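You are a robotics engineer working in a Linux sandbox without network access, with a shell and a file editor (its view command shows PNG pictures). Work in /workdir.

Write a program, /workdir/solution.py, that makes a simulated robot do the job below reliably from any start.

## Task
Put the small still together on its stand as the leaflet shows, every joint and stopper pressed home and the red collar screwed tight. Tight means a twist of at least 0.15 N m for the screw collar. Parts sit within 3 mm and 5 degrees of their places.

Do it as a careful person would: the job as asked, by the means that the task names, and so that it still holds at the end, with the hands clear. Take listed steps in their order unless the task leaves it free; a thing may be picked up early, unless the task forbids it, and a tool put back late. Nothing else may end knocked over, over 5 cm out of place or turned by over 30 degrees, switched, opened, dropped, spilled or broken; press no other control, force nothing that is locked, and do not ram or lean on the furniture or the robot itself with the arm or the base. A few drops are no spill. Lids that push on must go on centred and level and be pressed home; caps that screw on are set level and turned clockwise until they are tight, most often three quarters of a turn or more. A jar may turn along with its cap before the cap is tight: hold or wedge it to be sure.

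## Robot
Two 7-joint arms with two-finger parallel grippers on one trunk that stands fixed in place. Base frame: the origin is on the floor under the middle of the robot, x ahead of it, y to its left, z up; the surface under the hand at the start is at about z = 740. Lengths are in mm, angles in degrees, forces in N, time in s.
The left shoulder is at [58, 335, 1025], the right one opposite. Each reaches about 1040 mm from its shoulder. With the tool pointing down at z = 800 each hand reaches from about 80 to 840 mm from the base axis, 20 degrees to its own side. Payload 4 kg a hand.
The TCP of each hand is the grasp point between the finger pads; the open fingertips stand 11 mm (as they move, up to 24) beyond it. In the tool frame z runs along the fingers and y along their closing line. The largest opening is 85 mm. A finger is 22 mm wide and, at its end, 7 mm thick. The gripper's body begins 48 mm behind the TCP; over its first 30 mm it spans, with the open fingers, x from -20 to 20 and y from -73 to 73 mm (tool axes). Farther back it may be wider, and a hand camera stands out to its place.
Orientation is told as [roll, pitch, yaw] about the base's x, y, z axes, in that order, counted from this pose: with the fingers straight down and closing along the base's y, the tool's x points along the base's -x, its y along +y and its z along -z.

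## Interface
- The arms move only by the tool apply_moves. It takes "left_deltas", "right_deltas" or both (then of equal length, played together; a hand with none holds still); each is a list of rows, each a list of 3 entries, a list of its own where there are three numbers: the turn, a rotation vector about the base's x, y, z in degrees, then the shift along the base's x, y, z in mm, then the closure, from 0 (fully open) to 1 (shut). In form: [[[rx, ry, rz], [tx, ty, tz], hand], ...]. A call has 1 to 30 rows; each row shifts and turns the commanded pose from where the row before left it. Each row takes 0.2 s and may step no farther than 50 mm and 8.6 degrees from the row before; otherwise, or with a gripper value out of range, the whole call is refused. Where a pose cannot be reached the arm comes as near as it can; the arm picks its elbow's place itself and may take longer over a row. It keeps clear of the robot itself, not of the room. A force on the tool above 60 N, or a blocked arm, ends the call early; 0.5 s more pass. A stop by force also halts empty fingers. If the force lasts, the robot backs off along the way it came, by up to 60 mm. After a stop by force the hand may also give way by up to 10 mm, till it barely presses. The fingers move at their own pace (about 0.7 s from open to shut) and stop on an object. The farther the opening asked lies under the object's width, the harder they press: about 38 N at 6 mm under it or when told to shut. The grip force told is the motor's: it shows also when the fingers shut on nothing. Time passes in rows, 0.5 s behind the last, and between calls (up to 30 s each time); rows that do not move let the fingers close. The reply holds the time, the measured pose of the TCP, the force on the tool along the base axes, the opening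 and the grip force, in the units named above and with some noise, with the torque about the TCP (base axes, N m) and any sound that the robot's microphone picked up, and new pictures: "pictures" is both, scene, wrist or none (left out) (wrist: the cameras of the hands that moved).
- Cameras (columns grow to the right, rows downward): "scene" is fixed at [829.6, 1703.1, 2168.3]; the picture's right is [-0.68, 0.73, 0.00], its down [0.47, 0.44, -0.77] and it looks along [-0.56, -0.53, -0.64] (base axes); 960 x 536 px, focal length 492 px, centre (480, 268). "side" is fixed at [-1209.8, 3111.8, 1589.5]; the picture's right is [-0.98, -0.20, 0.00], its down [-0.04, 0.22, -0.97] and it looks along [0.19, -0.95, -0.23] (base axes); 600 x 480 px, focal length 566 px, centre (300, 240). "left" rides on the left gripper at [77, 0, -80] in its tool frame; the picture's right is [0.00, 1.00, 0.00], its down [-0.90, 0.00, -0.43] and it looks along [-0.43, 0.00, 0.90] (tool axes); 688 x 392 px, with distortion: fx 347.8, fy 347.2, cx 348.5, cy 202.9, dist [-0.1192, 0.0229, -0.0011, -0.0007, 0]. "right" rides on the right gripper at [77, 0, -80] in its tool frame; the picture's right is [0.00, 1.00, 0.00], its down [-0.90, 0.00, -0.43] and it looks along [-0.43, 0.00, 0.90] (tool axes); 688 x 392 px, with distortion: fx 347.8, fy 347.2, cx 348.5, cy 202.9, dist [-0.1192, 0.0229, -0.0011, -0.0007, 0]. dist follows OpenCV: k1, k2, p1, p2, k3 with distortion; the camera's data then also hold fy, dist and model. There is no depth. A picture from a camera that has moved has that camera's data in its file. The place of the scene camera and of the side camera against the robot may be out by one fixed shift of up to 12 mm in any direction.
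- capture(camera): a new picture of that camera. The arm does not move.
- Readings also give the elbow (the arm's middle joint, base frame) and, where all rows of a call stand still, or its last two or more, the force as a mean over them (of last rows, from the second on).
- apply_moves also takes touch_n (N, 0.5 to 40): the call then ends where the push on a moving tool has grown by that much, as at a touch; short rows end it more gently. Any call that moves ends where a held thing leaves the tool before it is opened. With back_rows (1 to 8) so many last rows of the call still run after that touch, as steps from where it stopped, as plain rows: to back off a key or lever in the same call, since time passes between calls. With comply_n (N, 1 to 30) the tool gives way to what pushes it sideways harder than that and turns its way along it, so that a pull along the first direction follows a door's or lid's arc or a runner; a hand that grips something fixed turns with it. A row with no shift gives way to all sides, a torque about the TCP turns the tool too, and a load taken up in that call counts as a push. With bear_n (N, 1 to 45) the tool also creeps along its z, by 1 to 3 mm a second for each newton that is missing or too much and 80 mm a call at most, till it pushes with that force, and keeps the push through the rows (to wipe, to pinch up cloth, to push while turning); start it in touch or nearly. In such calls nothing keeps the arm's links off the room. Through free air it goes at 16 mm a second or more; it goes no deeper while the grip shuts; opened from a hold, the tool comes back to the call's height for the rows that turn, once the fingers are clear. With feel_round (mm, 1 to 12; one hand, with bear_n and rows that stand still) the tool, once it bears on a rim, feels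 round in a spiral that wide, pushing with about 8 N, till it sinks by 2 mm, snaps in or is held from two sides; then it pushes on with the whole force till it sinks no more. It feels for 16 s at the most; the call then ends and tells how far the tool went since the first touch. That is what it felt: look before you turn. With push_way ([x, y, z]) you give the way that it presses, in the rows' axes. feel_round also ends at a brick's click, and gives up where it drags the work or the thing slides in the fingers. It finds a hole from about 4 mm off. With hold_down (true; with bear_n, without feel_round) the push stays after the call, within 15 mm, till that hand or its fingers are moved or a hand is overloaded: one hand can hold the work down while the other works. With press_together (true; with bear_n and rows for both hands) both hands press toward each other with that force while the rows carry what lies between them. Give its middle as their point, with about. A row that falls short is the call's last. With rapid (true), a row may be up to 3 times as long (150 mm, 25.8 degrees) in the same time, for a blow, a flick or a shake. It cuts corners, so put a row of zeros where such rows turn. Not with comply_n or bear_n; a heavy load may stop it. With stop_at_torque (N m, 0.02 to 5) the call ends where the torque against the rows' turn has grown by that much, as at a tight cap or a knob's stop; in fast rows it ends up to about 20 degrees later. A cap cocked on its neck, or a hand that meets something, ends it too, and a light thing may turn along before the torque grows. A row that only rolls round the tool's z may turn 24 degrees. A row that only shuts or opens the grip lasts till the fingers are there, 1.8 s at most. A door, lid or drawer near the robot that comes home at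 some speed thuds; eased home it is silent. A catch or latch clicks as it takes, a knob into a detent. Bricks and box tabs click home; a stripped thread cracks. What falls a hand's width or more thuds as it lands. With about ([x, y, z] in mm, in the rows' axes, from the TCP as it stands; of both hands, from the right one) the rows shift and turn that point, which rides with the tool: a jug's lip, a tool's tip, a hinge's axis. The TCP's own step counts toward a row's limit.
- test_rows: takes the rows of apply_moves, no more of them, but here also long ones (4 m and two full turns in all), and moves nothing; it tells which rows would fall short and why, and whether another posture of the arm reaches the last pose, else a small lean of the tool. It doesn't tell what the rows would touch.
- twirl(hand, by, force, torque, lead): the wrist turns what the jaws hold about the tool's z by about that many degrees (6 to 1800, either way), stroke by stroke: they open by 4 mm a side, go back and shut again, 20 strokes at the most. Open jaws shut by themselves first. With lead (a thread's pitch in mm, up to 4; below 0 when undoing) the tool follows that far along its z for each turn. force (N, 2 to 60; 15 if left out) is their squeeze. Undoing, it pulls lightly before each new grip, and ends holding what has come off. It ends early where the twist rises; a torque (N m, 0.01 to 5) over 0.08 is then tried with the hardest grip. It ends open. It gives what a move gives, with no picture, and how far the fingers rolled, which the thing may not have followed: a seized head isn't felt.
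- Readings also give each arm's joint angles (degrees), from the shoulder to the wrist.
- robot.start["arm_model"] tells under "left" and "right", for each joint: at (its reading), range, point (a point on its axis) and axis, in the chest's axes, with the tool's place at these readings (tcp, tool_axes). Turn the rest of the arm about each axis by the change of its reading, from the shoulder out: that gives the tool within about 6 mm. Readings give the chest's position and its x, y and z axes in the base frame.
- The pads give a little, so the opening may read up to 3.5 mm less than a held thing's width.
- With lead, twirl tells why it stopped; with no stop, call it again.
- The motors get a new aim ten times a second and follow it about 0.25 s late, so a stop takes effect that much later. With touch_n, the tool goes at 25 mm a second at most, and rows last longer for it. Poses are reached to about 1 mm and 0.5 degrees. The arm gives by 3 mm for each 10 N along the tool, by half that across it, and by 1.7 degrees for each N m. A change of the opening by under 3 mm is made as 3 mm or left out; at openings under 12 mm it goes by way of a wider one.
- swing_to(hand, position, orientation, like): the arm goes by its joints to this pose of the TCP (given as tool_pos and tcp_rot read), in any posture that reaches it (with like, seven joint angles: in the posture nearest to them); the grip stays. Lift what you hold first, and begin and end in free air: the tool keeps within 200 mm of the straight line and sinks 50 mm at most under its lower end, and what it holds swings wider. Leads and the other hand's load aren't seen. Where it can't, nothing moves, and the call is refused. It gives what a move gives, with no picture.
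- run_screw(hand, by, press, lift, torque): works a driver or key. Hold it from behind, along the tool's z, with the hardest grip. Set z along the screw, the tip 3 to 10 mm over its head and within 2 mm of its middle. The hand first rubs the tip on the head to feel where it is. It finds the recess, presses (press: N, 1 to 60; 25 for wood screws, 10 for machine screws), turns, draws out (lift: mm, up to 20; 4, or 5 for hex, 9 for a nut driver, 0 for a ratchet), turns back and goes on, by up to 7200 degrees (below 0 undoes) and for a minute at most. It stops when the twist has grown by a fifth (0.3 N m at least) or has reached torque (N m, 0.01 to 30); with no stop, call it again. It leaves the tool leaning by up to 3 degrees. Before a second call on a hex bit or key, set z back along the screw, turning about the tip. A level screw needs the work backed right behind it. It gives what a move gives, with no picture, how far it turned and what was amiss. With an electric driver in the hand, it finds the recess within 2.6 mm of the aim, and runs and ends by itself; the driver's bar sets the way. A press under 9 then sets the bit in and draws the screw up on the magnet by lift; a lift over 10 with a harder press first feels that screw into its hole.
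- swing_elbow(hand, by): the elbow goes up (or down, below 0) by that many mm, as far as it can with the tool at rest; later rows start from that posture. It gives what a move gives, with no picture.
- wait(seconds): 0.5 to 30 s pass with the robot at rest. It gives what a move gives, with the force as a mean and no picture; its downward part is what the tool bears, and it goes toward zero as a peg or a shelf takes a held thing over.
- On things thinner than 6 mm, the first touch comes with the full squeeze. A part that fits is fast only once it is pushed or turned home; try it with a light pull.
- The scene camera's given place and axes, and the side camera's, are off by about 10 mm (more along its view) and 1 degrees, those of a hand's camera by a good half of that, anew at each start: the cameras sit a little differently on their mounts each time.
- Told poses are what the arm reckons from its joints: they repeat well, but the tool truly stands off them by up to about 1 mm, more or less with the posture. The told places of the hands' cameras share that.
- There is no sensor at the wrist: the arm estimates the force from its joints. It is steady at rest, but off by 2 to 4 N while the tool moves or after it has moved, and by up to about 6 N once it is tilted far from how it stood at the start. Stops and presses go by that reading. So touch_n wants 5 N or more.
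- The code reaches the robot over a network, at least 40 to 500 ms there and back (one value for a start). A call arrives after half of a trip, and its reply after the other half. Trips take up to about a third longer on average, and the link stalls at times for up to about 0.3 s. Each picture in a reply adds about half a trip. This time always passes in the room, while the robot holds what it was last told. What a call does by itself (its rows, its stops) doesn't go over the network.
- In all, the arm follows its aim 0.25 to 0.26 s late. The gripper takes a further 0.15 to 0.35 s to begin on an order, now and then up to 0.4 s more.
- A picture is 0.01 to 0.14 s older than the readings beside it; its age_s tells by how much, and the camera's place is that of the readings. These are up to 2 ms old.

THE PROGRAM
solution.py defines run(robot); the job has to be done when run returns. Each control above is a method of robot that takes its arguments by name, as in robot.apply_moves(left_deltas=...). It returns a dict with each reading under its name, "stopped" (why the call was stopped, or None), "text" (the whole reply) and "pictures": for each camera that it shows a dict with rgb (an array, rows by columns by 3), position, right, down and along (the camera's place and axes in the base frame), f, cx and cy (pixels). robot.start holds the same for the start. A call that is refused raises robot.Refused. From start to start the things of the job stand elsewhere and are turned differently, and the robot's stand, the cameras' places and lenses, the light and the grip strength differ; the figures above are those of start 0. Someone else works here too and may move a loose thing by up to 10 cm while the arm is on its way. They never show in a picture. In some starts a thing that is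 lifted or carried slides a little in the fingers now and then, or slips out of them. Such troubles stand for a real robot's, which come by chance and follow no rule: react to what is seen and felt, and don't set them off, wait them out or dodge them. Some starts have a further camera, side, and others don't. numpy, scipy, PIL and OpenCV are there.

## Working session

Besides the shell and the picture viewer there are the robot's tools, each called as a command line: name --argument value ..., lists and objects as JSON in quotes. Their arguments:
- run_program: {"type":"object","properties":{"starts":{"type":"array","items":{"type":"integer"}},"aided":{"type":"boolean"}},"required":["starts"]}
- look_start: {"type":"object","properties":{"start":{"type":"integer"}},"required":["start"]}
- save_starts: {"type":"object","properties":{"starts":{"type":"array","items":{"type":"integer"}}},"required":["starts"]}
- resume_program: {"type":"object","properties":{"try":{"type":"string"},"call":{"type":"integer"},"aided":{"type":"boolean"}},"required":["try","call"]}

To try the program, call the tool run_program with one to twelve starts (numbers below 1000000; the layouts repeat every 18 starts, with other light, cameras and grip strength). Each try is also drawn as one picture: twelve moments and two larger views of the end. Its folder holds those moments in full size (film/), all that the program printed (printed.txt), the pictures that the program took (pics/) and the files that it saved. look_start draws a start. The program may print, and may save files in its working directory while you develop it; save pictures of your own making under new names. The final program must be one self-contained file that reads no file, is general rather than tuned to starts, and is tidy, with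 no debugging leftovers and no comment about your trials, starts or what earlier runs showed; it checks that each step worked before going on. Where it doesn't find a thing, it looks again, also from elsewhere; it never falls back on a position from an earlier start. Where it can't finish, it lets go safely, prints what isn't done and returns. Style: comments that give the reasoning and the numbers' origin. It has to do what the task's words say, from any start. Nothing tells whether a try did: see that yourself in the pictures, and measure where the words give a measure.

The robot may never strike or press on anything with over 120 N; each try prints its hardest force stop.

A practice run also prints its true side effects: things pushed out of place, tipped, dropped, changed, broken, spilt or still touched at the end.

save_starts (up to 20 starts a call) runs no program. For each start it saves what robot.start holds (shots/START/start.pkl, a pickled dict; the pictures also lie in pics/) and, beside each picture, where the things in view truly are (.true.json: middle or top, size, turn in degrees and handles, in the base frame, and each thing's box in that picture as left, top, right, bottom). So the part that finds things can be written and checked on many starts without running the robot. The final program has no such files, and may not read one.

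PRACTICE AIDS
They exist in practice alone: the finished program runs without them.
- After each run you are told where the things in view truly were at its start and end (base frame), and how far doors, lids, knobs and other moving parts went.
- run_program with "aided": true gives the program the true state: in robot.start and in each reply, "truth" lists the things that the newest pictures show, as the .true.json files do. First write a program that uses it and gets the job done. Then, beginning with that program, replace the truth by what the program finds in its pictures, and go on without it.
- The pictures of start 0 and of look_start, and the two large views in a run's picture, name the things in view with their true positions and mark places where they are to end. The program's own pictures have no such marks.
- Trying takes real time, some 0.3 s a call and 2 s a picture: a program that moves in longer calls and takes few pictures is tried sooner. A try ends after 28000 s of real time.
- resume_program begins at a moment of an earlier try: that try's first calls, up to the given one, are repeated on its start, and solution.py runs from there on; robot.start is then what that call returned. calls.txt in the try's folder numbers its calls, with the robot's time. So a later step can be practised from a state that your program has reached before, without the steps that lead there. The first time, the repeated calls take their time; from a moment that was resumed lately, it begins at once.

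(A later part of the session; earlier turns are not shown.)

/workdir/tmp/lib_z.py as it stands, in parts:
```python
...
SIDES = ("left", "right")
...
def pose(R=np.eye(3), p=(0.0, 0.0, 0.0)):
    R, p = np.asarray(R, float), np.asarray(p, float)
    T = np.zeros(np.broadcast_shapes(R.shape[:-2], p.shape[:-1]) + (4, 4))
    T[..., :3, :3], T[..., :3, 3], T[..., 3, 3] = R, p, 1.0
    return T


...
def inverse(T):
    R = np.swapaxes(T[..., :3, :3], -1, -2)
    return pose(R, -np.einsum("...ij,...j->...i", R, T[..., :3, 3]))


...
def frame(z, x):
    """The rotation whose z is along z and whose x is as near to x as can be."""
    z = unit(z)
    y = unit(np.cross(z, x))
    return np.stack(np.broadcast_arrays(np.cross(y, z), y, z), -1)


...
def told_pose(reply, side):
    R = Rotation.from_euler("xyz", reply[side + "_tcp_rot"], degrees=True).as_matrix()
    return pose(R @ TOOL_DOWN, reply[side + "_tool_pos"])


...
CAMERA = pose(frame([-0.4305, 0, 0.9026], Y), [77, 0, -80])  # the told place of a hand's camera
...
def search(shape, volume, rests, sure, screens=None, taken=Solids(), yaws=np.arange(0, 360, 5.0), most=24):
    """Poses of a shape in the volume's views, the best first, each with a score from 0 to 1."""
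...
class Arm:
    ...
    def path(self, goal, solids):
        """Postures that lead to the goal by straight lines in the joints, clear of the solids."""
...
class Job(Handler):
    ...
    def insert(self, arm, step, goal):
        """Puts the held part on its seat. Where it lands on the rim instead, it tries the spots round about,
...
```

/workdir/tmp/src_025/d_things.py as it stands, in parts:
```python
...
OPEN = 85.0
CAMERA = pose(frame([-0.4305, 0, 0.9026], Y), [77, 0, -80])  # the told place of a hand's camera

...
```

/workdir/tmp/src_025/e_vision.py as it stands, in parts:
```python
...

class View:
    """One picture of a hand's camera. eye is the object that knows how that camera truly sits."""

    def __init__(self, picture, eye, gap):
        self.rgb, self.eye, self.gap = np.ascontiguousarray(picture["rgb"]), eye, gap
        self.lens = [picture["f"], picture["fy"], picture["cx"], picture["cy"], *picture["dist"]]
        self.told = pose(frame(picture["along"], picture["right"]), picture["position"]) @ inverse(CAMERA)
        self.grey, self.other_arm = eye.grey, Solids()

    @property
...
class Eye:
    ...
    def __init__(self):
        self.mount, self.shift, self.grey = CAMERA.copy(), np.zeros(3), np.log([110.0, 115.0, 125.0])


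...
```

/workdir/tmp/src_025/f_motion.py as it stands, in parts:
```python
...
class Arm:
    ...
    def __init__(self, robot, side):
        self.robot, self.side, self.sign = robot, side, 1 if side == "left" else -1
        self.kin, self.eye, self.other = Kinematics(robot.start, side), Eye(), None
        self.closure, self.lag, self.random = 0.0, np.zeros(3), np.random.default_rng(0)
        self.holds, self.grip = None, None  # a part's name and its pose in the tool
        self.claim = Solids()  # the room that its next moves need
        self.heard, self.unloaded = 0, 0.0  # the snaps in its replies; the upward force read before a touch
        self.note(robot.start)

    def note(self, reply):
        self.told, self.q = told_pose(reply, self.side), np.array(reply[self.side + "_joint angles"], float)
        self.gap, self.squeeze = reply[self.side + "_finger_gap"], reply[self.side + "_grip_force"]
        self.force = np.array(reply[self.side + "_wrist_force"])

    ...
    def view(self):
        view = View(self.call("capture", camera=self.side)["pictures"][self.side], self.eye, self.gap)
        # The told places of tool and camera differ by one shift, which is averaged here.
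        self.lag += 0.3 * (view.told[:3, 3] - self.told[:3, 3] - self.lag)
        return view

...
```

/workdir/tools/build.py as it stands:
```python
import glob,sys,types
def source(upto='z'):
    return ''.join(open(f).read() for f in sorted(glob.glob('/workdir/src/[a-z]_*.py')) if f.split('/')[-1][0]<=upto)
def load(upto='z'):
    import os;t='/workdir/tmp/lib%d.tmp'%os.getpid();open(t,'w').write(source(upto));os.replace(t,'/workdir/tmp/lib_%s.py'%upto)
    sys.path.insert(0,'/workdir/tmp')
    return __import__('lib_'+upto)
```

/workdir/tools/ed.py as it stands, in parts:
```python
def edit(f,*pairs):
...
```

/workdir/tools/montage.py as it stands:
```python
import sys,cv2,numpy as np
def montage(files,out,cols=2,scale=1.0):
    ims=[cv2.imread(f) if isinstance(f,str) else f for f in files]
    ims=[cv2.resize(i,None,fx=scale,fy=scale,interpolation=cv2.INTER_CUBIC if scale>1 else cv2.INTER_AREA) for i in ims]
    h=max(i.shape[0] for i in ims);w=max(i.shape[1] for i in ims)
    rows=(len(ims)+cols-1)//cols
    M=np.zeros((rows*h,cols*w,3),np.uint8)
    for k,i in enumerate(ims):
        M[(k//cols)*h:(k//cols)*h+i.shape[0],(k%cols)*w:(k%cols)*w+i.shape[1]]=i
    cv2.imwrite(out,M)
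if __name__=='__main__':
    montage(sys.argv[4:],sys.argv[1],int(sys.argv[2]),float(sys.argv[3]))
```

```bash
cd /workdir; cat > tmp/u10.py <<'E'
import sys,re,json;sys.path.insert(0,'/workdir/tools')
from common import *
def raw(run,side,every=1):
    txt=open(run+'/text.txt').read().split('\n#');last=None;out=[]
    for blk in txt:
        m=re.search(side+r'_tool_pos: (\[.*\])\n'+side+r'_tcp_rot: (\[.*\])',blk)
        if m: last=told_pose({side+'_tool_pos':eval(m[1]),side+'_tcp_rot':eval(m[2])},side)
        m=re.match(r"#?(\d+) capture {'camera': '%s'"%side,blk)
        if m and last is not None and os.path.exists(run+'/v%04d.pkl'%int(m[1])):
            d=pickle.load(open(run+'/v%04d.pkl'%int(m[1]),'rb'));w=d['told'][:3,3]-last[:3,3];out.append(np.r_[int(m[1]),w,w@last[:3,:3]])
            if len(out)>=every: break
    return np.array(out)
print(raw('runs/025_start311','left',40).round(1))
for run in sorted(glob.glob('runs/025_*'))+sorted(glob.glob('runs/023_*'))+sorted(glob.glob('runs/024_*')):
    print(run[5:],*[np.median(raw(run,s,10),0)[1:].round(1) for s in SIDES])
E
timeout 300 python tmp/u10.py; cat runs/025_start311/pics/000_left.json; echo; head -22 runs/025_start311/text.txt | cut -c1-150
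```

```text
[[  3.    6.5   6.2  -7.6  -5.9  -0.2  10.2]
 [  5.    6.5   6.1  -7.5  -5.8  -0.3  10.2]
 [  7.    6.5   6.2  -7.6  -5.9  -0.2  10.2]
 [  9.    6.5   6.2  -7.6  -5.9  -0.2  10.2]
 [ 26.    0.7   0.1 -11.2  -4.2  -0.1  10.4]
 [ 29.    0.5  -0.  -11.3  -4.4  -0.   10.4]
 [ 31.    0.3   0.2 -11.5  -4.7  -0.2  10.5]
 [ 33.    0.6   0.3 -11.2  -4.3  -0.3  10.4]
 [ 35.    0.7  -0.1 -11.5  -4.4   0.1  10.7]
 [ 39.    0.5  -0.2 -11.   -4.3   0.2  10.2]
 [ 63.    2.2  -7.   -8.5  -4.9   0.3  10.2]
 [ 66.    1.7   4.3  -9.8  -4.1  -0.1  10. ]
 [ 69.   -3.2  -6.3  -7.9  -4.8   0.3   9.5]
 [ 72.    0.6   0.1 -11.5  -4.3  -0.2  10.6]
 [ 75.    0.5   0.4 -11.1  -4.2  -0.4  10.3]
 [ 77.    0.3   0.2 -11.5  -4.5  -0.2  10.6]
 [ 79.    0.1   0.1 -11.3  -4.6  -0.1  10.3]
 [ 81.    0.5   0.3 -11.   -4.2  -0.3  10.2]
 [ 85.    0.4   0.  -11.2  -4.3  -0.   10.4]
 [106.    2.5  -7.2  -8.1  -5.2   0.5   9.8]
 [109.    1.8   5.5 -10.1  -4.6  -1.1  10.6]
 [112.   -3.1  -6.3  -8.1  -4.6   0.4   9.6]
 [115.   -4.3   0.3 -10.   -4.3  -0.3  10. ]
 [119.   -7.    2.1  -8.5  -4.8  -0.3  10.2]
 [122.    4.    6.9  -8.3  -5.5  -0.   10.1]
 [127.    5.9  -5.6  -8.5  -5.6   0.2  10.4]
 [131.   -1.9  -4.5  -9.8  -4.8   0.7   9.8]
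 [133.   -2.   -3.9 -10.1  -4.4   0.2  10.1]
 [139.   -2.3  -4.6  -9.5  -4.6   0.    9.8]
 [159.   -4.4   0.1 -10.1  -4.4  -0.1  10.1]
 [166.   -1.4  -7.1  -8.5  -4.8   0.5  10.1]
 [170.    2.3   7.6  -8.7  -5.4  -0.3  10.5]
 [173.    8.3   0.2  -8.4  -5.8   0.2  10.3]
 [178.   -3.4   1.7 -10.4  -4.8  -0.5  10. ]
 [180.   -3.    1.6 -10.1  -4.3  -0.7   9.8]
 [186.   -3.8   2.8  -9.8  -4.7  -0.5   9.8]
 [225.   -3.4   2.  -10.5  -4.5  -0.2  10.2]
 [242.   -2.3   1.4 -11.2  -4.7  -0.5  10.5]
 [257.   -6.    3.4  -8.6  -4.8  -0.6   9.9]
 [259.   -6.2   3.3  -8.2  -5.   -0.4   9.6]]
025_start300 [-0.5  0.1  0.5 -0.1  0.  -0.7] [-0.3  1.2 -0.8 -0.5 -1.1  0.7]
025_start301 [ 0.3 -0.3  0.4  0.   0.3 -0.2] [-0.5 -0.9 -0.5 -0.6  0.9  0.5]
025_start302 [-0.7 -0.1  0.4 -0.1  0.5 -0.6] [-0.7  0.9 -0.6 -0.6 -1.   0.3]
025_start303 [ 0.3 -0.4  0.4  0.1  0.3 -0.3] [-0.9 -0.8 -0.7 -1.1  0.8  0.3]
025_start304 [ 0.4  0.   0.4  0.4 -0.1 -0.3] [ 0.2 -0.9 -0.5 -0.2  0.8  0.5]
025_start305 [-0.3  0.4  0.3 -0.4 -0.1 -0.3] [ 0.2  1.1 -0.5 -0.  -0.7  0.5]
025_start306 [-0.5  0.4  0.5 -0.3 -0.1 -0.8] [ 0.4  1.2 -0.9  0.2 -0.9  0.9]
025_start307 [-0.3  0.5  0.4 -0.1 -0.2 -0.4] [ 0.8  1.1 -0.8  0.5 -0.8  1. ]
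025_start308 [-0.7  0.2  0.3 -0.3  0.2 -0.5] [-0.3  0.8 -0.6 -0.3 -0.7  0.6]
025_start309 [-0.2 -0.6  0.8  0.1  0.2 -1. ] [-1.3  0.7 -0.8 -1.3 -0.7  0.4]
025_start310 [-0.6  0.   0.5 -0.1  0.3 -0.6] [-0.8  1.  -0.7 -0.8 -0.8  0.4]
025_start311 [  0.7   0.3 -11.1  -4.6  -0.2  10.3] [ 0.7 -0.9 -0.8  0.3  1.   0.8]
023_start108 [-0.3  0.   0.4 -0.   0.4 -0.5] [-0.5  0.4 -0.7 -0.5 -0.5  0.5]
023_start109 [ 0.3 -0.5  0.3  0.2  0.3 -0.2] [-0.6 -0.5 -0.6 -0.7  0.2  0.6]
023_start110 [-0.6  0.3  0.4 -0.1  0.1 -0.6] [ 0.2  1.1 -0.8 -0.  -0.9  0.8]
023_start111 [-0.  -0.6  0.5  0.2  0.6 -0.5] [-1.2 -0.6 -0.8 -1.4  0.4  0.4]
023_start112 [-0.1  0.4  0.3 -0.1 -0.2 -0.2] [ 0.5  0.6 -0.8  0.6 -0.4  0.8]
023_start113 [ 0.1  0.5  0.3  0.  -0.4 -0.2] [ 1.1  0.3 -0.7  0.4 -0.1  1. ]
023_start114 [ 0.5 -0.1  0.3  0.5  0.1 -0.1] [ 0.4 -1.2 -0.7 -0.1  1.1  0.7]
023_start115 [-0.4  0.5  0.3 -0.1 -0.3 -0.3] [ 0.6  1.  -1.2  0.5 -1.   1.3]
023_start118 [-0.4  0.6  0.4 -0.2 -0.5 -0.4] [ 0.6  0.8 -0.8  0.3 -0.7  0.8]
023_start121 [ 0.2  0.8  0.5  0.1 -0.7 -0.2] [ 1.3 -0.  -1.   0.7  0.1  1.2]
023_start122 [-0.1 -0.5  0.2  0.1  0.3 -0.3] [-0.7  0.2 -0.7 -0.5 -0.1  0.6]
023_start124 [-0.   0.7  0.4 -0.1 -0.4 -0.2] [ 1.4  0.3 -1.   0.6 -0.3  1.3]
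024_start200 [-0.3  0.5  0.4 -0.1 -0.4 -0.4] [ 0.8  0.9 -0.8  0.3 -0.8  1. ]
024_start201 [ 0.5 -0.4  0.5  0.5  0.2 -0.4] [-0.3 -1.2 -0.9 -0.9  0.9  0.9]
024_start202 [ 0.4 -0.4  0.6  0.4  0.4 -0.4] [-0.2 -0.8 -1.  -0.4  0.8  0.9]
024_start203 [ 0.1  0.5  0.4  0.1 -0.2 -0.3] [ 0.9  0.4 -0.6  0.4 -0.3  0.9]
024_start204 [ 0.2 -0.2  0.3  0.2  0.1 -0.2] [-0.5 -0.7 -4.3 -2.2  0.3  4. ]
024_start205 [-0.3 -0.3  0.3 -0.1  0.3 -0.5] [-0.7  0.4 -0.4 -0.9 -0.4  0.3]
024_start206 [ 0.3 -0.4  0.3  0.3  0.3 -0.3] [-0.8 -0.8 -0.4 -1.   0.6  0.3]
024_start207 [-0.2 -0.4  0.3  0.2  0.4 -0.3] [-1.  -0.4 -0.7 -1.   0.4  0.3]
024_start209 [ 0.3 -0.4  0.5  0.3  0.4 -0.4] [-0.9 -1.  -0.9 -1.   0.7  0.6]
024_start210 [-0.   0.5  0.4 -0.1 -0.3 -0.3] [ 0.7  0.1 -0.4  0.3  0.1  0.5]
024_start212 [ 0.4 -0.3  0.4  0.4  0.2 -0.3] [-0.5 -1.  -0.8 -1.   0.7  0.8]
024_start213 [ 0.4  0.   0.4  0.6 -0.  -0.2] [ 0.1 -1.5 -0.7 -0.5  1.2  0.7]
{"position": [372.4, 120.6, 1150.0], "right": [0.0001, 1.0, 0.0006], "down": [0.9027, -0.0004, 0.4303], "along": [0.4303, 0.0005, -0.9027], "f": 347.8, "cx": 348.5, "cy": 202.9, "fy": 347.2, "dist": [-0.1192, 0.0229, -0.0011, -0.0007, 0], "model": "radial", "age_s": 0.037}
#1 swing_to {'hand': 'left'}
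clock: 2.2
left_tool_pos: [520.0, 430.6, 1200.2]
left_tcp_rot: [-0.2, -20.1, 45.2]
left_wrist_force: [2.4, 0.7, 0.4]
left_torque: [-0.18, 0.42, 0.01]
left_finger_gap: 85.1
left_grip_force: 0.1
left_joint angles: [-4.2, 10.3, -0.2, 70.2, 13.1, 84.2, 139.3]
left_elbow: [135.0, 341.2, 1438.9]
right_tool_pos: [423.6, -179.4, 1063.4]
right_tcp_rot: [0.0, 0.0, -0.1]
right_wrist_force: [0.3, 1.0, 0.1]
right_torque: [-0.11, 0.15, 0.0]
right_finger_gap: 85.1
right_grip_force: 0.0
right_joint angles: [-18.5, 19.8, -56.7, 88.6, 16.6, 80.6, 140.5]
right_elbow: [188.0, -381.0, 1421.9]
chest position: [-0.1, 0.2, 1024.8]
chest axes: [[1.0, 0.0001, 0.0], [-0.0001, 1.0, 0.0], [0.0, 0.0, 1.0]]
#2 apply_moves {}
clock: 3.1
```

```bash
cd /workdir; cat > tmp/u11.py <<'E'
import sys,re,json;sys.path.insert(0,'/workdir/tools')
from common import *
for run in sorted(glob.glob('runs/025_*'))+sorted(glob.glob('runs/024_*'))[:6]:
    S=pickle.load(open(sorted(glob.glob(run+'/s*.pkl'))[0],'rb'))['start'];out=[]
    for side in SIDES:
        p=json.load(open(run+'/pics/000_%s.json'%side));C=pose(frame(p['along'],p['right']),p['position'])
        T=told_pose(S,side);m=S['arm_model'][side]
        A=np.array(S['chest axes']).T;tcp=np.array(S['chest position'])+A@np.array(m['tcp'])
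        V=C@inverse(CAMERA)
        out+=[((V[:3,3]-T[:3,3])@T[:3,:3]).round(1),((V[:3,3]-tcp)@T[:3,:3]).round(1)]
    print(run[5:],*out)
print(S.keys(),S['text'][:3000] if 'text' in S else '')
import collections
for f in sorted(glob.glob('shots/*/start.pkl')):
    S=pickle.load(open(f,'rb'));o=[]
    for side in SIDES:
        p=S['pictures'][side];V=pose(frame(p['along'],p['right']),p['position'])@inverse(CAMERA);T=told_pose(S,side);o.append(((V[:3,3]-T[:3,3])@T[:3,:3]).round(1))
    if np.abs(o).max()>0.25: print(f,*o)
print(S['pictures']['left'].keys(),len(glob.glob('shots/*/start.pkl')))
E
timeout 300 python tmp/u11.py; sed -n '/^def told_pose/,/^$/p' src/*.py; grep -n 'eye.mount\|Eye()' src/*.py tools/fake.py | cut -c1-170
```

```text
025_start300 [ 0.2 -0.  -0.2] [ 0.3  0.1 -0.5] [0.2 1.4 0.7] [0.5 1.3 0.6]
025_start301 [-0.5 -0.4 -0.3] [-0.5 -0.4 -0.5] [ 0.2 -0.9  0.7] [ 0.3 -0.9  0.7]
025_start302 [ 0.6 -0.  -0.4] [ 0.6 -0.2 -0.2] [0.6 1.3 0.6] [0.7 1.  0.8]
025_start303 [-0.2 -0.6 -0.2] [-0.3 -0.7 -0.1] [ 0.9 -1.1  1.1] [ 0.8 -1.1  1.3]
025_start304 [-0.5 -0.2 -0.3] [-0.5 -0.1 -0.3] [-0.3 -1.1  0.7] [-0.2 -1.   0.6]
025_start305 [ 0.3  0.3 -0.6] [ 0.4  0.3 -0.4] [0.3 0.9 0.7] [0.2 0.9 0.6]
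025_start306 [ 0.4  0.5 -0.2] [ 0.3  0.5 -0.1] [-0.5  1.   0.9] [-0.5  1.2  0.9]
025_start307 [ 0.2  0.6 -0.6] [ 0.2  0.5 -0.8] [-0.9  1.1  0.8] [-0.8  1.1  0.6]
025_start308 [ 0.7  0.  -0.2] [ 1.   0.1 -0. ] [-0.4  0.8  1. ] [0.1 1.  1. ]
025_start309 [ 0.6 -0.4 -0.4] [ 0.4 -0.5 -0.7] [1.7 0.4 0.8] [1.4 0.2 0.6]
025_start310 [ 0.5 -0.2 -0.4] [ 0.5 -0.1 -0.5] [0.6 0.8 0.6] [0.8 0.8 0.7]
025_start311 [-5.6  0.2 10. ] [-5.8 -0.2 10.1] [-0.6 -1.   0.4] [-0.7 -1.3  0.4]
024_start200 [ 0.3  0.5 -0.3] [ 0.4  0.7 -0.5] [-0.7  0.8  0.6] [-0.7  1.   0.6]
024_start201 [-0.8 -0.4 -0.3] [-0.7 -0.3 -0.2] [ 0.2 -1.   0.8] [ 0.2 -1.1  1. ]
024_start202 [-0.5 -0.2 -0.5] [-0.5 -0.1 -0.7] [ 0.4 -0.8  0.7] [ 0.6 -0.8  0.7]
024_start203 [-0.1  0.5 -0.4] [-0.3  0.5 -0.6] [-0.9  0.4  0.4] [-0.9  0.3  0.2]
024_start204 [-0.7 -0.5 -0.5] [-0.4 -0.4 -0.5] [-1.3 -0.5  3.9] [-1.2 -0.5  3.9]
024_start205 [ 0.4 -0.1  0. ] [ 0.5 -0.  -0.1] [0.5 0.3 0.5] [0.7 0.3 0.7]
dict_keys(['stopped', 'text', 'clock', 'left_tool_pos', 'left_tcp_rot', 'left_wrist_force', 'left_torque', 'left_finger_gap', 'left_grip_force', 'left_joint angles', 'left_elbow', 'right_tool_pos', 'right_tcp_rot', 'right_wrist_force', 'right_torque', 'right_finger_gap', 'right_grip_force', 'right_joint angles', 'right_elbow', 'chest position', 'chest axes', 'arm_model']) clock: 0.0
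left_tool_pos: [496.7, 221.0, 1018.8]
left_tcp_rot: [0.0, 0.0, 0.1]
left_wrist_force: [0.0, 0.0, 0.0]
left_torque: [0.0, 0.0, 0.0]
left_finger_gap: 85.2
left_grip_force: 0.0
left_joint angles: [-8.6, 24.4, -33.7, 85.0, 13.7, 74.7, 153.5]
left_elbow: [228.0, 361.9, 1408.9]
right_tool_pos: [414.6, -199.0, 1089.0]
right_tcp_rot: [0.0, -0.1, 0.0]
right_wrist_force: [0.0, 0.0, 0.0]
right_torque: [0.0, 0.0, 0.0]
right_finger_gap: 85.2
right_grip_force: 0.0
right_joint angles: [-30.1, 21.7, -71.8, 87.1, 20.7, 86.0, 138.1]
right_elbow: [185.0, -414.0, 1418.1]
chest position: [0.1, -0.0, 1024.9]
chest axes: [[1.0, 0.0004, 0.0], [-0.0004, 1.0, 0.0], [0.0, 0.0, 1.0]]
shots/0/start.pkl [-1.   0.1 -0.6] [-0.6 -0.7  1. ]
shots/1/start.pkl [-0.4  0.1 -0.3] [ 0.2 -0.9  0.8]
shots/10/start.pkl [-0.6  0.3 -0.4] [-0.4 -0.6  0.4]
shots/11/start.pkl [ 0.1 -0.6 -0.2] [ 0.5 -0.6  0.9]
shots/12/start.pkl [-0.4  0.1 -0.2] [-0.4 -0.7  0.6]
shots/13/start.pkl [ 0.7  0.1 -0.4] [0.3 0.9 1. ]
shots/14/start.pkl [ 0.4 -0.2 -0.4] [0.5 1.4 1.6]
shots/15/start.pkl [-0.7 -0.3 -0.3] [-0.2 -1.1  0.8]
shots/16/start.pkl [-0.2 -0.3 -0.3] [ 0.4 -0.4  0.6]
shots/17/start.pkl [ 0.3 -0.5 -0.5] [ 1.  -0.5  0.7]
shots/2/start.pkl [-0.1 -0.4 -0.4] [ 1.1 -0.5  1. ]
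shots/3/start.pkl [-0.6 -0.3 -0.5] [-0.1 -0.9  0.4]
shots/4/start.pkl [-0.5  0.2 -0.4] [-0.3 -0.7  0.8]
shots/5/start.pkl [-0.4 -0.8 -0.4] [ 0.3 -1.   0.7]
shots/6/start.pkl [-0.1  0.3 -0.1] [-0.9  0.6  0.7]
shots/7/start.pkl [-0.3 -0.3 -0.7] [-0.3 -1.1  0.9]
shots/8/start.pkl [-0.2 -0.4 -0.3] [ 1.1 -0.7  1. ]
shots/9/start.pkl [-0.5  0.4  0. ] [ 0.1 -0.9  0.8]
dict_keys(['position', 'right', 'down', 'along', 'f', 'cx', 'cy', 'fy', 'dist', 'model', 'age_s', 'rgb']) 18
def told_pose(reply, side):
    R = Rotation.from_euler("xyz", reply[side + "_tcp_rot"], degrees=True).as_matrix()
    return pose(R @ TOOL_DOWN, reply[side + "_tool_pos"])

src/e_vision.py:20:        return self.tool @ self.eye.mount
src/e_vision.py:281:            b[k:k + 9] -= np.concatenate([doubt(0.6, 0.6, 6, 6) @ twist(eye.mount, CAMERA, (0, 0, 0)), 2 * eye.shift])
src/e_vision.py:290:            eye.mount = nudged(eye.mount, step[9 * n:9 * n + 6], eye.mount[:3, 3])
src/e_vision.py:304:        eye.mount = shifted(eye.mount, shifts[np.argmax(share)])
src/f_motion.py:63:        self.kin, self.eye, self.other = Kinematics(robot.start, side), Eye(), None
src/h_bench.py:120:                high = [pose(frame(-Z, -Y), (x, y, TABLE + up)) @ inverse(arm.eye.mount) for up in (410, 480, 550)]
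src/h_bench.py:151:            arm.eye = Eye()
src/h_bench.py:243:        tools, world, arm.claim = cameras @ inverse(arm.eye.mount), self.world(arm), Solids()
```

```bash
cd /workdir; PYTHONPATH=tools python - <<'E'
from ed import edit
edit('src/e_vision.py','''    def __init__(self, picture, eye, gap):
''','''    def __init__(self, picture, told_mount, eye, gap):
''','''        self.told = pose(frame(picture["along"], picture["right"]), picture["position"]) @ inverse(CAMERA)
''','''        self.told = told_camera(picture) @ inverse(told_mount)
''','''class View:
''','''def told_camera(picture):
    return pose(frame(picture["along"], picture["right"]), picture["position"])


class View:
''')
edit('src/f_motion.py','''        self.note(robot.start)
''','''        self.note(robot.start)
        # The told mount may differ from the task's figure; less than 2 or 3 mm of that is the readings' own error.
        apart = (inverse(self.told @ CAMERA) @ told_camera(robot.start["pictures"][side]))[:3, 3]
        self.told_mount = CAMERA @ pose(p=apart * (np.abs(apart) > (3, 3, 2)))
''','''["pictures"][self.side], self.eye, self.gap)''','''["pictures"][self.side], self.told_mount, self.eye, self.gap)''')
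edit('src/d_things.py','# the told place of a hand\'s camera','# a hand\'s camera, as the task gives it')
E
grep -n "pictures" tools/fake.py | head; grep -H '!!' runs/025_start30[5-9]/say.txt runs/025_start310/say.txt | cut -c9-220; awk '$1>=432 && $1<=470' runs/025_start301/say.txt | cut -c1-200; awk '$1>=390 && $1<=460' runs/025_start302/say.txt | cut -c1-200; grep -H -A4 ' sleeve \(left\|right\)' runs/025*/say.txt | grep grip | cut -c1-100
```

```text
1:"A robot without physics or pictures, to catch errors in the planning and bookkeeping."
_start305/say.txt:565 !! the drying tube isn't where it was @1084
_start306/say.txt:553 !! the bridge slipped out of the fingers @1141
_start306/say.txt:614 !! the bridge isn't where it was @1295
_start307/say.txt:85 !! the heating block isn't where it was @209
_start307/say.txt:833 !! the stopper isn't where it was @1600
_start308/say.txt:206 !! the column slipped out of the fingers @422
_start308/say.txt:510 !! the drying tube isn't where it was @1013
_start308/say.txt:762 !! the stopper slipped out of the fingers @1484
_start308/say.txt:812 !! the stopper slipped out of the fingers @1595
_start308/say.txt:902 !! the collar isn't where it was @1780
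_start309/say.txt:566 !! the bridge isn't where it was @1202
433  seen 0.76 [[0.5 -0.1 -0.4]]
435  seen 0.74 [[0.1 0.3 -0.9]]
437  grip 39.60 43.80 [-0.6 -0.1 0.7]
447 inspect ['sleeve'] sleeve [601 408 772] t0  missing [] @859
447 !! the fingers didn't get hold of the sleeve @859
447 sleeve left True 1.17 [544.6 -27.8 865 ] 0.00 tilts 0.00 0.00 @859
452  seen 0.76 [[0.2 0.4 -0.3]]
454  seen 0.72 [[-0.1 0.3 -0.8]]
456  grip 40.80 43.80 [-1.6 0.3 -0.6]
467  mouth 0.51 [-0.8 -0.9 1.5]
467  held 0.48 [0.3 -0.2 0 -0.2 -0.1 0 ] 0.49 [0.3 -0.5 0 0.1 -0.1 -0.1]
467  -> 0.48
396  seen 0.56 [[-0.4 0.6 -0.3]]
398  seen 0.50 [[0.2 0.1 -0.8]]
400  grip 40.10 43.80 [0.4 0.9 0.4]
401  note stopped in row 3 (left hand): the held thing left the tool; the commanded pose is now the measured one
402  note stopped in row 5 (left hand): the held thing left the tool; the commanded pose is now the measured one
402 !! the sleeve slipped out of the fingers @820
440 take_stock [] sleeve [846 178 773] t0  missing [] @904
440 sleeve left True 1.27 [544.6 -27.2 865 ] -15.00 tilts 30.00 30.00 @904
445  seen 0.50 [[-1 0.5 -0.5]]
447  seen 0.50 [[0.4 0 -1 ]]
449  grip 40.90 43.80 [-0.1 1.2 2.1]
runs/025_start300/say.txt-430  grip 41.60 43.80 [0.4 -0.1 0.5]
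runs/025_start301/say.txt-437  grip 39.60 43.80 [-0.6 -0.1 0.7]
runs/025_start301/say.txt-456  grip 40.80 43.80 [-1.6 0.3 -0.6]
runs/025_start302/say.txt-400  grip 40.10 43.80 [0.4 0.9 0.4]
runs/025_start302/say.txt-449  grip 40.90 43.80 [-0.1 1.2 2.1]
runs/025_start303/say.txt-473  grip 41.60 43.80 [0.8 -0.8 2.7]
runs/025_start304/say.txt-431  grip 42.00 43.80 [1.4 -0.2 2.9]
runs/025_start305/say.txt-481  grip 41.70 43.80 [-0.3 -1.3 0.2]
runs/025_start306/say.txt-431  grip 41.30 43.80 [0 -2.3 -0.1]
runs/025_start307/say.txt-466  grip 41.50 43.80 [0.5 0.8 3.7]
runs/025_start308/say.txt-429  grip 41.60 43.80 [-1.6 -0.3 0.9]
runs/025_start309/say.txt-411  grip 41.60 43.80 [2.2 -0.1 2.9]
runs/025_start310/say.txt-468  grip 40.70 43.80 [3.5 -0.6 2.4]
```

```bash
cd /workdir; for a in "301 436 438" "301 455 458" "302 399 403" "302 448 451" "300 429 432" "310 467 470"; do set -- $a; echo "== $a"; sed -n "/^#$2 /,/^#$3 /p" runs/025_start$1/text.txt | grep '^#\|left_finger_gap\|left_grip\|left_wrist_f\|left_tool_pos' | tr '\n' ' ' | sed 's/#/\n#/g; s/left_//g' | cut -c1-170; echo; done; sed -n '/def set_gap/,/def back_off/p' src/f_motion.py | head -40; cat tools/fake.py | head -40
```

```text
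== 301 436 438

#436 apply_moves {'touch_n': 10} tool_pos: [601.6, 409.9, 806.7] wrist_force: [0.5, -1.9, 0.0] finger_gap: 55.6 grip_force: 0.1 
#437 apply_moves {} tool_pos: [600.6, 409.0, 806.1] wrist_force: [-0.6, -0.1, 0.7] finger_gap: 39.6 grip_force: 1.2 
#438 apply_moves {} 

== 301 455 458

#455 apply_moves {'touch_n': 10} tool_pos: [601.5, 409.8, 807.1] wrist_force: [0.8, -0.6, -0.9] finger_gap: 55.6 grip_force: 0.0 
#456 apply_moves {} tool_pos: [601.2, 409.7, 807.2] wrist_force: [-1.6, 0.3, -0.6] finger_gap: 40.8 grip_force: 7.8 
#457 apply_moves {} tool_pos: [601.1, 410.2, 857.0] wrist_force: [0.1, -0.5, 0.5] finger_gap: 40.8 grip_force: 7.9 
#458 swing_to {'hand': 'left'} 

== 302 399 403

#399 apply_moves {'touch_n': 10} tool_pos: [839.2, 182.5, 781.0] wrist_force: [1.0, 1.5, 0.0] finger_gap: 55.7 grip_force: 0.0 
#400 apply_moves {} tool_pos: [839.7, 182.6, 781.1] wrist_force: [0.4, 0.9, 0.4] finger_gap: 40.1 grip_force: 14.8 
#401 apply_moves {} tool_pos: [839.7, 183.0, 798.0] wrist_force: [0.0, 1.0, -0.8] finger_gap: 42.0 grip_force: 9.1 
#402 apply_moves {} tool_pos: [839.9, 182.5, 831.4] wrist_force: [-0.5, 2.1, -0.4] finger_gap: 39.5 grip_force: 0.0 
#403 swing_to {'hand': 'right'} 

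== 302 448 451

#448 apply_moves {'touch_n': 10} tool_pos: [841.0, 183.9, 782.7] wrist_force: [-0.1, 0.9, 1.5] finger_gap: 55.7 grip_force: 0.1 
#449 apply_moves {} tool_pos: [840.9, 184.0, 783.0] wrist_force: [-0.1, 1.2, 2.1] finger_gap: 40.9 grip_force: 7.7 
#450 apply_moves {} tool_pos: [840.6, 184.2, 832.4] wrist_force: [-1.5, 0.8, 0.4] finger_gap: 40.9 grip_force: 8.2 
#451 swing_to {'hand': 'left'} 

== 300 429 432

#429 apply_moves {'touch_n': 10} tool_pos: [371.9, 111.1, 805.4] wrist_force: [-0.4, -0.2, 0.6] finger_gap: 56.4 grip_force: 0.1 
#430 apply_moves {} tool_pos: [372.4, 110.8, 805.8] wrist_force: [0.4, -0.1, 0.5] finger_gap: 41.6 grip_force: 6.1 
#431 apply_moves {} tool_pos: [371.9, 110.9, 855.5] wrist_force: [-0.6, 0.5, -0.4] finger_gap: 41.6 grip_force: 5.5 
#432 swing_to {'hand': 'right'} 

== 310 467 470

#467 apply_moves {'touch_n': 10} tool_pos: [678.8, 571.6, 807.5] wrist_force: [3.6, -0.6, -0.3] finger_gap: 55.6 grip_force: 0.0 
#468 apply_moves {} tool_pos: [679.0, 571.8, 808.2] wrist_force: [3.5, -0.6, 2.4] finger_gap: 40.7 grip_force: 6.4 
#469 apply_moves {} tool_pos: [679.3, 571.3, 857.5] wrist_force: [3.3, -1.9, -0.8] finger_gap: 40.7 grip_force: 6.6 
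#470 swing_to {'hand': 'left'} 

    def set_gap(self, gap):
        self.closure = float(np.clip(1 - gap / OPEN, 0, 1))
        self.rows([(NONE, NONE)])

    def swing(self, q, T=None, piece=60):
        """Goes by the joints to q, in pieces short enough for swing_to to keep to that line."""
        q0, count = self.q, int(np.ceil(np.abs(q - self.q).max() / piece + 1e-6))
        for i in range(1, count + 1):
            like = q0 + (q - q0) * i / count
            goal = shifted(T, -self.eye.shift - self.lag) if T is not None and i == count else self.kin.forward(like)[0]
            try:
                aim = dict(hand=self.side, position=goal[:3, 3].tolist(), orientation=told_angles(goal), like=like.tolist())
                if self.call("swing_to", **aim)["stopped"]:
                    self.call("swing_to", **aim)
            except NoWay:
                if piece < 20:
                    raise
                return self.swing(q, T, piece / 4)
            # swing_to takes another posture where it dislikes this one; the way on from there isn't known to be free.
            if np.abs(self.q - like).max() > 30:
                raise NoWay(f"the {self.side} arm took another posture")

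    def solids(self, *without, q=None):
        """The arm as it stands, or as it would in the posture q."""
        T, joints, _ = self.kin.forward(self.q if q is None else q)
        T, joints = self.T if q is None else T, joints[[1, 3, 5]]
        links = [Solids.cylinder(a - 50 * unit(b - a), b + 50 * unit(b - a), 55) for a, b in zip(joints, joints[1:])]
        held = [PARTS[self.holds].solids.at(T @ self.grip)] if self.holds not in (None, *without) else []
        extras = [Solids.box((35, -22, -118), (97, 22, -78)), Solids.box((30, -44, -170), (72, 44, -130)),
                  Solids.box((-53, -16, -120), (-32, 16, -83))]
        return Solids.union([*links, Solids.union([hand_solids(self.gap), *extras]).at(T), *held])

    def sweep(self, q, way):
        """All that the arm takes up as it goes through these poses from the posture q."""
        return Solids.union(self.solids(q=(q := self.kin.follow(q, T)[0])) for T in way)

    def balls(self):
        """The hand and what it holds."""
        if not self.holds:
            return hand_balls(self.gap)
"A robot without physics or pictures, to catch errors in the planning and bookkeeping."
import sys;sys.path.insert(0,'/workdir/tools')
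import os
os.environ['OPENBLAS_NUM_THREADS']='1'
import build,pickle,time,numpy as np,re
np.set_printoptions(precision=1,suppress=True,linewidth=200)
L=build.load('x');globals().update({k:v for k,v in vars(L).items() if k[0]!='_'})
VERBOSE='-v' in sys.argv
def say(*a):
    if VERBOSE or not str(a[0]).startswith('  ') or 'cornered' in str(a[0]): print(' '.join('%.1f'%x if isinstance(x,(float,np.floating)) else str(x) for x in a if x is not None),flush=True)
L.say=say;L.off=lambda *a:None;L.TRUTH={}
class Fake:
    class Refused(Exception): pass
    def __init__(s,n):
        s.start=pickle.load(open(f'/workdir/shots/{n}/start.pkl','rb'));s.r=dict(s.start);s.kin={k:Kinematics(s.start,k) for k in SIDES};s.t=0;s.calls=0;s.pics=0;s.job=None;s.width={k:0 for k in SIDES}
        for k in SIDES: s.put(k,np.array(s.r[k+'_joint angles']))
    def put(s,k,q):
        T=s.kin[k].forward(q)[0];s.r.update({k+'_joint angles':q,k+'_tool_pos':T[:3,3],k+'_tcp_rot':told_angles(T),'stopped':None,'text':''});s.calls+=1;return dict(s.r)
    def swing_to(s,hand,position,orientation,like):
        T=pose(Rotation.from_euler('xyz',orientation,degrees=True).as_matrix()@TOOL_DOWN,position);q=s.kin[hand].follow(np.array(like),T)[0]
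        s.t+=1.2+np.abs(q-s.r[hand+'_joint angles']).max()/28;return s.put(hand,q)
    def apply_moves(s,left_deltas=None,right_deltas=None,**o):
        k='left' if left_deltas else 'right';q=np.array(s.r[k+'_joint angles']);T=s.kin[k].forward(q)[0];assert len(left_deltas or right_deltas)<=30
        for r,t,c in left_deltas or right_deltas:
            assert np.linalg.norm(t)<=50 and np.linalg.norm(r)<=8.6
            T=pose(turn(r)@T[:3,:3],T[:3,3]+t);q,ok=s.kin[k].follow(q,T);s.t+=0.2
            if not ok: print('!! row falls short',k,q)
        g=85*(1-c)
        if g>s.width[k]+1 and s.job.arms[k=='right'].holds is None and s.r[k+'_finger_gap']==s.width[k]: s.width[k]=0
        s.r[k+'_finger_gap']=max(g,s.width[k]);s.r[k+'_grip_force']=30*(s.width[k]>g);s.t+=0.7;return s.put(k,q)
    def twirl(s,hand,**k): return {**s.put(hand,np.array(s.r[hand+'_joint angles'])),'stopped':'twist','fingers rolled':3,'strokes':1}
def poses_of(n):
    return dict(pickle.load(open('/workdir/tmp/poses2.pkl','rb'))[n])
def play(n):
    r=Fake(n);j=r.job=Job(r);F=poses_of(n)
    j.places={k:(at_rest(k,T,F['stand'][2,3]) if k in PARTS else T) for k,T in F.items() if T is not None};j.room=room_round(F['stand'][:3,3])
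    def view(a): r.pics+=1;return type('V',(),{'eye':a.eye})
    Arm.view=view;L.best_fit=lambda shape,T,*a,**k:(T,0.8);Arm.press=lambda a,*x:setattr(a,"heard",a.heard+1)
    lower=Job.lower
    def l2(arm,T,*a,**k):
```

```bash
cd /workdir; grep -H -B7 -A3 'slipped' runs/025_start30[468]/say.txt | cut -c15-190
```

```text
304/say.txt-451  low 7.60 [0.9 1 2.8]
304/say.txt-454  after 0.81 [1.9 -0.9 -1.5] 1.01
304/say.txt-454 condenser right False 11.11 [356.2 -113.2 756 ] 120.00 tilts 18.80 24.19 @979
304/say.txt-458  seen 0.73 [[0.5 -0.2 -0.8]]
304/say.txt-460  seen 0.64 [[0.1 0 -0.2]]
304/say.txt-462  grip 23.50 24.60 [-1.5 0.7 1.9]
304/say.txt-464  note heard: thud | stopped (right hand): the held thing left the tool; the commanded pose is now the measured one
304/say.txt:464 !! the condenser slipped out of the fingers @1021
304/say.txt-499 take_stock [] condenser [829 -201 753] t90 ; drying tube [784 -216 751] t90  missing [] @1101
304/say.txt-499 condenser right False 6.02 [378.2 -29.6 756 ] -150.00 tilts 30.00 30.00 @1101
304/say.txt-507  seen 0.70 [[-0.3 0.1 -0.1]]

304/say.txt-661  tower 0.44 -89.62 2.28
304/say.txt-661  side arm 0.45 -92.11
304/say.txt-661 bridge right False 10.11 [501.9 -280 740.4] 180.00 tilts 33.23 72.90 @1423
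304/say.txt-670  seen 0.63 [[1.4 0.8 -0.4]]
304/say.txt-672  seen 0.71 [[0.7 0.1 -1.3]]
304/say.txt-674  grip 13.60 12.00 [-0.4 -1.7 3.5]
304/say.txt-675  note stopped in row 6 (right hand): the held thing left the tool; the commanded pose is now the measured one
304/say.txt:675 !! the bridge slipped out of the fingers @1465
304/say.txt-712 take_stock [] bridge [714 164 752] t89  missing [] @1546
304/say.txt-712 bridge right False 10.55 [501.9 -280 740.4] 180.00 tilts 33.23 72.90 @1546
304/say.txt-720  seen 0.62 [[1.3 0.7 -0.3]]

306/say.txt-538  tower 0.47 -89.79 1.59
306/say.txt-538  side arm 0.52 -90.74
306/say.txt-538 bridge left False 6.53 [386.4 310.9 740.4] -30.00 tilts 21.09 73.45 @1099
306/say.txt-542  seen 0.60 [[0.9 -0.2 -0.7]]
306/say.txt-544  seen 0.60 [[0 0.1 -0.6]]
306/say.txt-546  grip 13.60 12.00 [-0.4 -1.4 -2.1]
306/say.txt-553  note heard: thud | stopped (left hand): the held thing left the tool; the commanded pose is now the measured one
306/say.txt:553 !! the bridge slipped out of the fingers @1141
306/say.txt-598 inspect ['bridge'] bridge [539 450 752] t90  missing [] @1262
306/say.txt-598 take_stock [] bridge [539 450 752] t90  missing [] @1262
306/say.txt-598 bridge left True 3.54 [544.3 -47.3 959.5] 90.00 tilts 45.00 45.00 @1262

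308/say.txt-187  low 0.93 [0.7 2.3 0.7]
308/say.txt-190  after 0.75 [0.2 -0.6 1.4] 0.25
308/say.txt-190 column left True 1.93 [544.2 72.6 837 ] 45.00 tilts 32.00 60.00 @385
308/say.txt-197  seen 0.63 [[0.7 1.1 0.7]]
308/say.txt-199  seen 0.62 [[0 -0.1 0.7]]
308/say.txt-201  grip 24.50 23.00 [-0.6 -0.9 0.6]
308/say.txt-206  note stopped (left hand): the held thing left the tool; the commanded pose is now the measured one
308/say.txt:206 !! the column slipped out of the fingers @422
308/say.txt-239 take_stock [] column [461 312 755] t91  missing [] @489
308/say.txt-239 column left True 1.92 [544.2 72.6 837 ] 45.00 tilts 32.00 60.00 @489
308/say.txt-244  seen 0.61 [[0.1 0.1 1 ]]

308/say.txt-752  press -1.0:4 -1.6:7 -2.1:10 -2.7:13 -2.9:15 -1.2:3 [-3.6 0.7]
308/say.txt-752  pressed on -2.37
308/say.txt-753 stopper left False 7.77 [440 265.4 745.6] 90.00 tilts 18.00 18.00 @1462
308/say.txt-757  seen 0.46 [[0.1 0.5 -0.5]]
308/say.txt-759  seen 0.44 [[-0.2 0 -0.6]]
308/say.txt-761  grip 22.90 23.00 [-1 0.7 -1.9]
308/say.txt-762  note stopped in row 3 (left hand): the held thing left the tool; the commanded pose is now the measured one
308/say.txt:762 !! the stopper slipped out of the fingers @1484
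308/say.txt-800 take_stock [] stopper [732 59 750] t72  missing [] @1560
308/say.txt-800 stopper left False 7.88 [420 414.6 745.6] -90.00 tilts 18.00 18.01 @1560
308/say.txt-805  seen 0.55 [[0 0.4 -0.8]]
308/say.txt-807  seen 0.57 [[-0.1 0.1 -1.1]]
308/say.txt-809  grip 22.00 23.00 [-1.9 0.3 -2.3]
308/say.txt-812  note stopped (left hand): the held thing left the tool; the commanded pose is now the measured one
308/say.txt:812 !! the stopper slipped out of the fingers @1595
308/say.txt-849 take_stock [] stopper [573 295 750] t72  missing [] @1671
308/say.txt-849 stopper left True 7.80 [544.1 -47.4 1002.5] -75.00 tilts 18.18 60.00 @1671
308/say.txt-853  seen 0.51 [[1.2 0.4 -0.5]]
```

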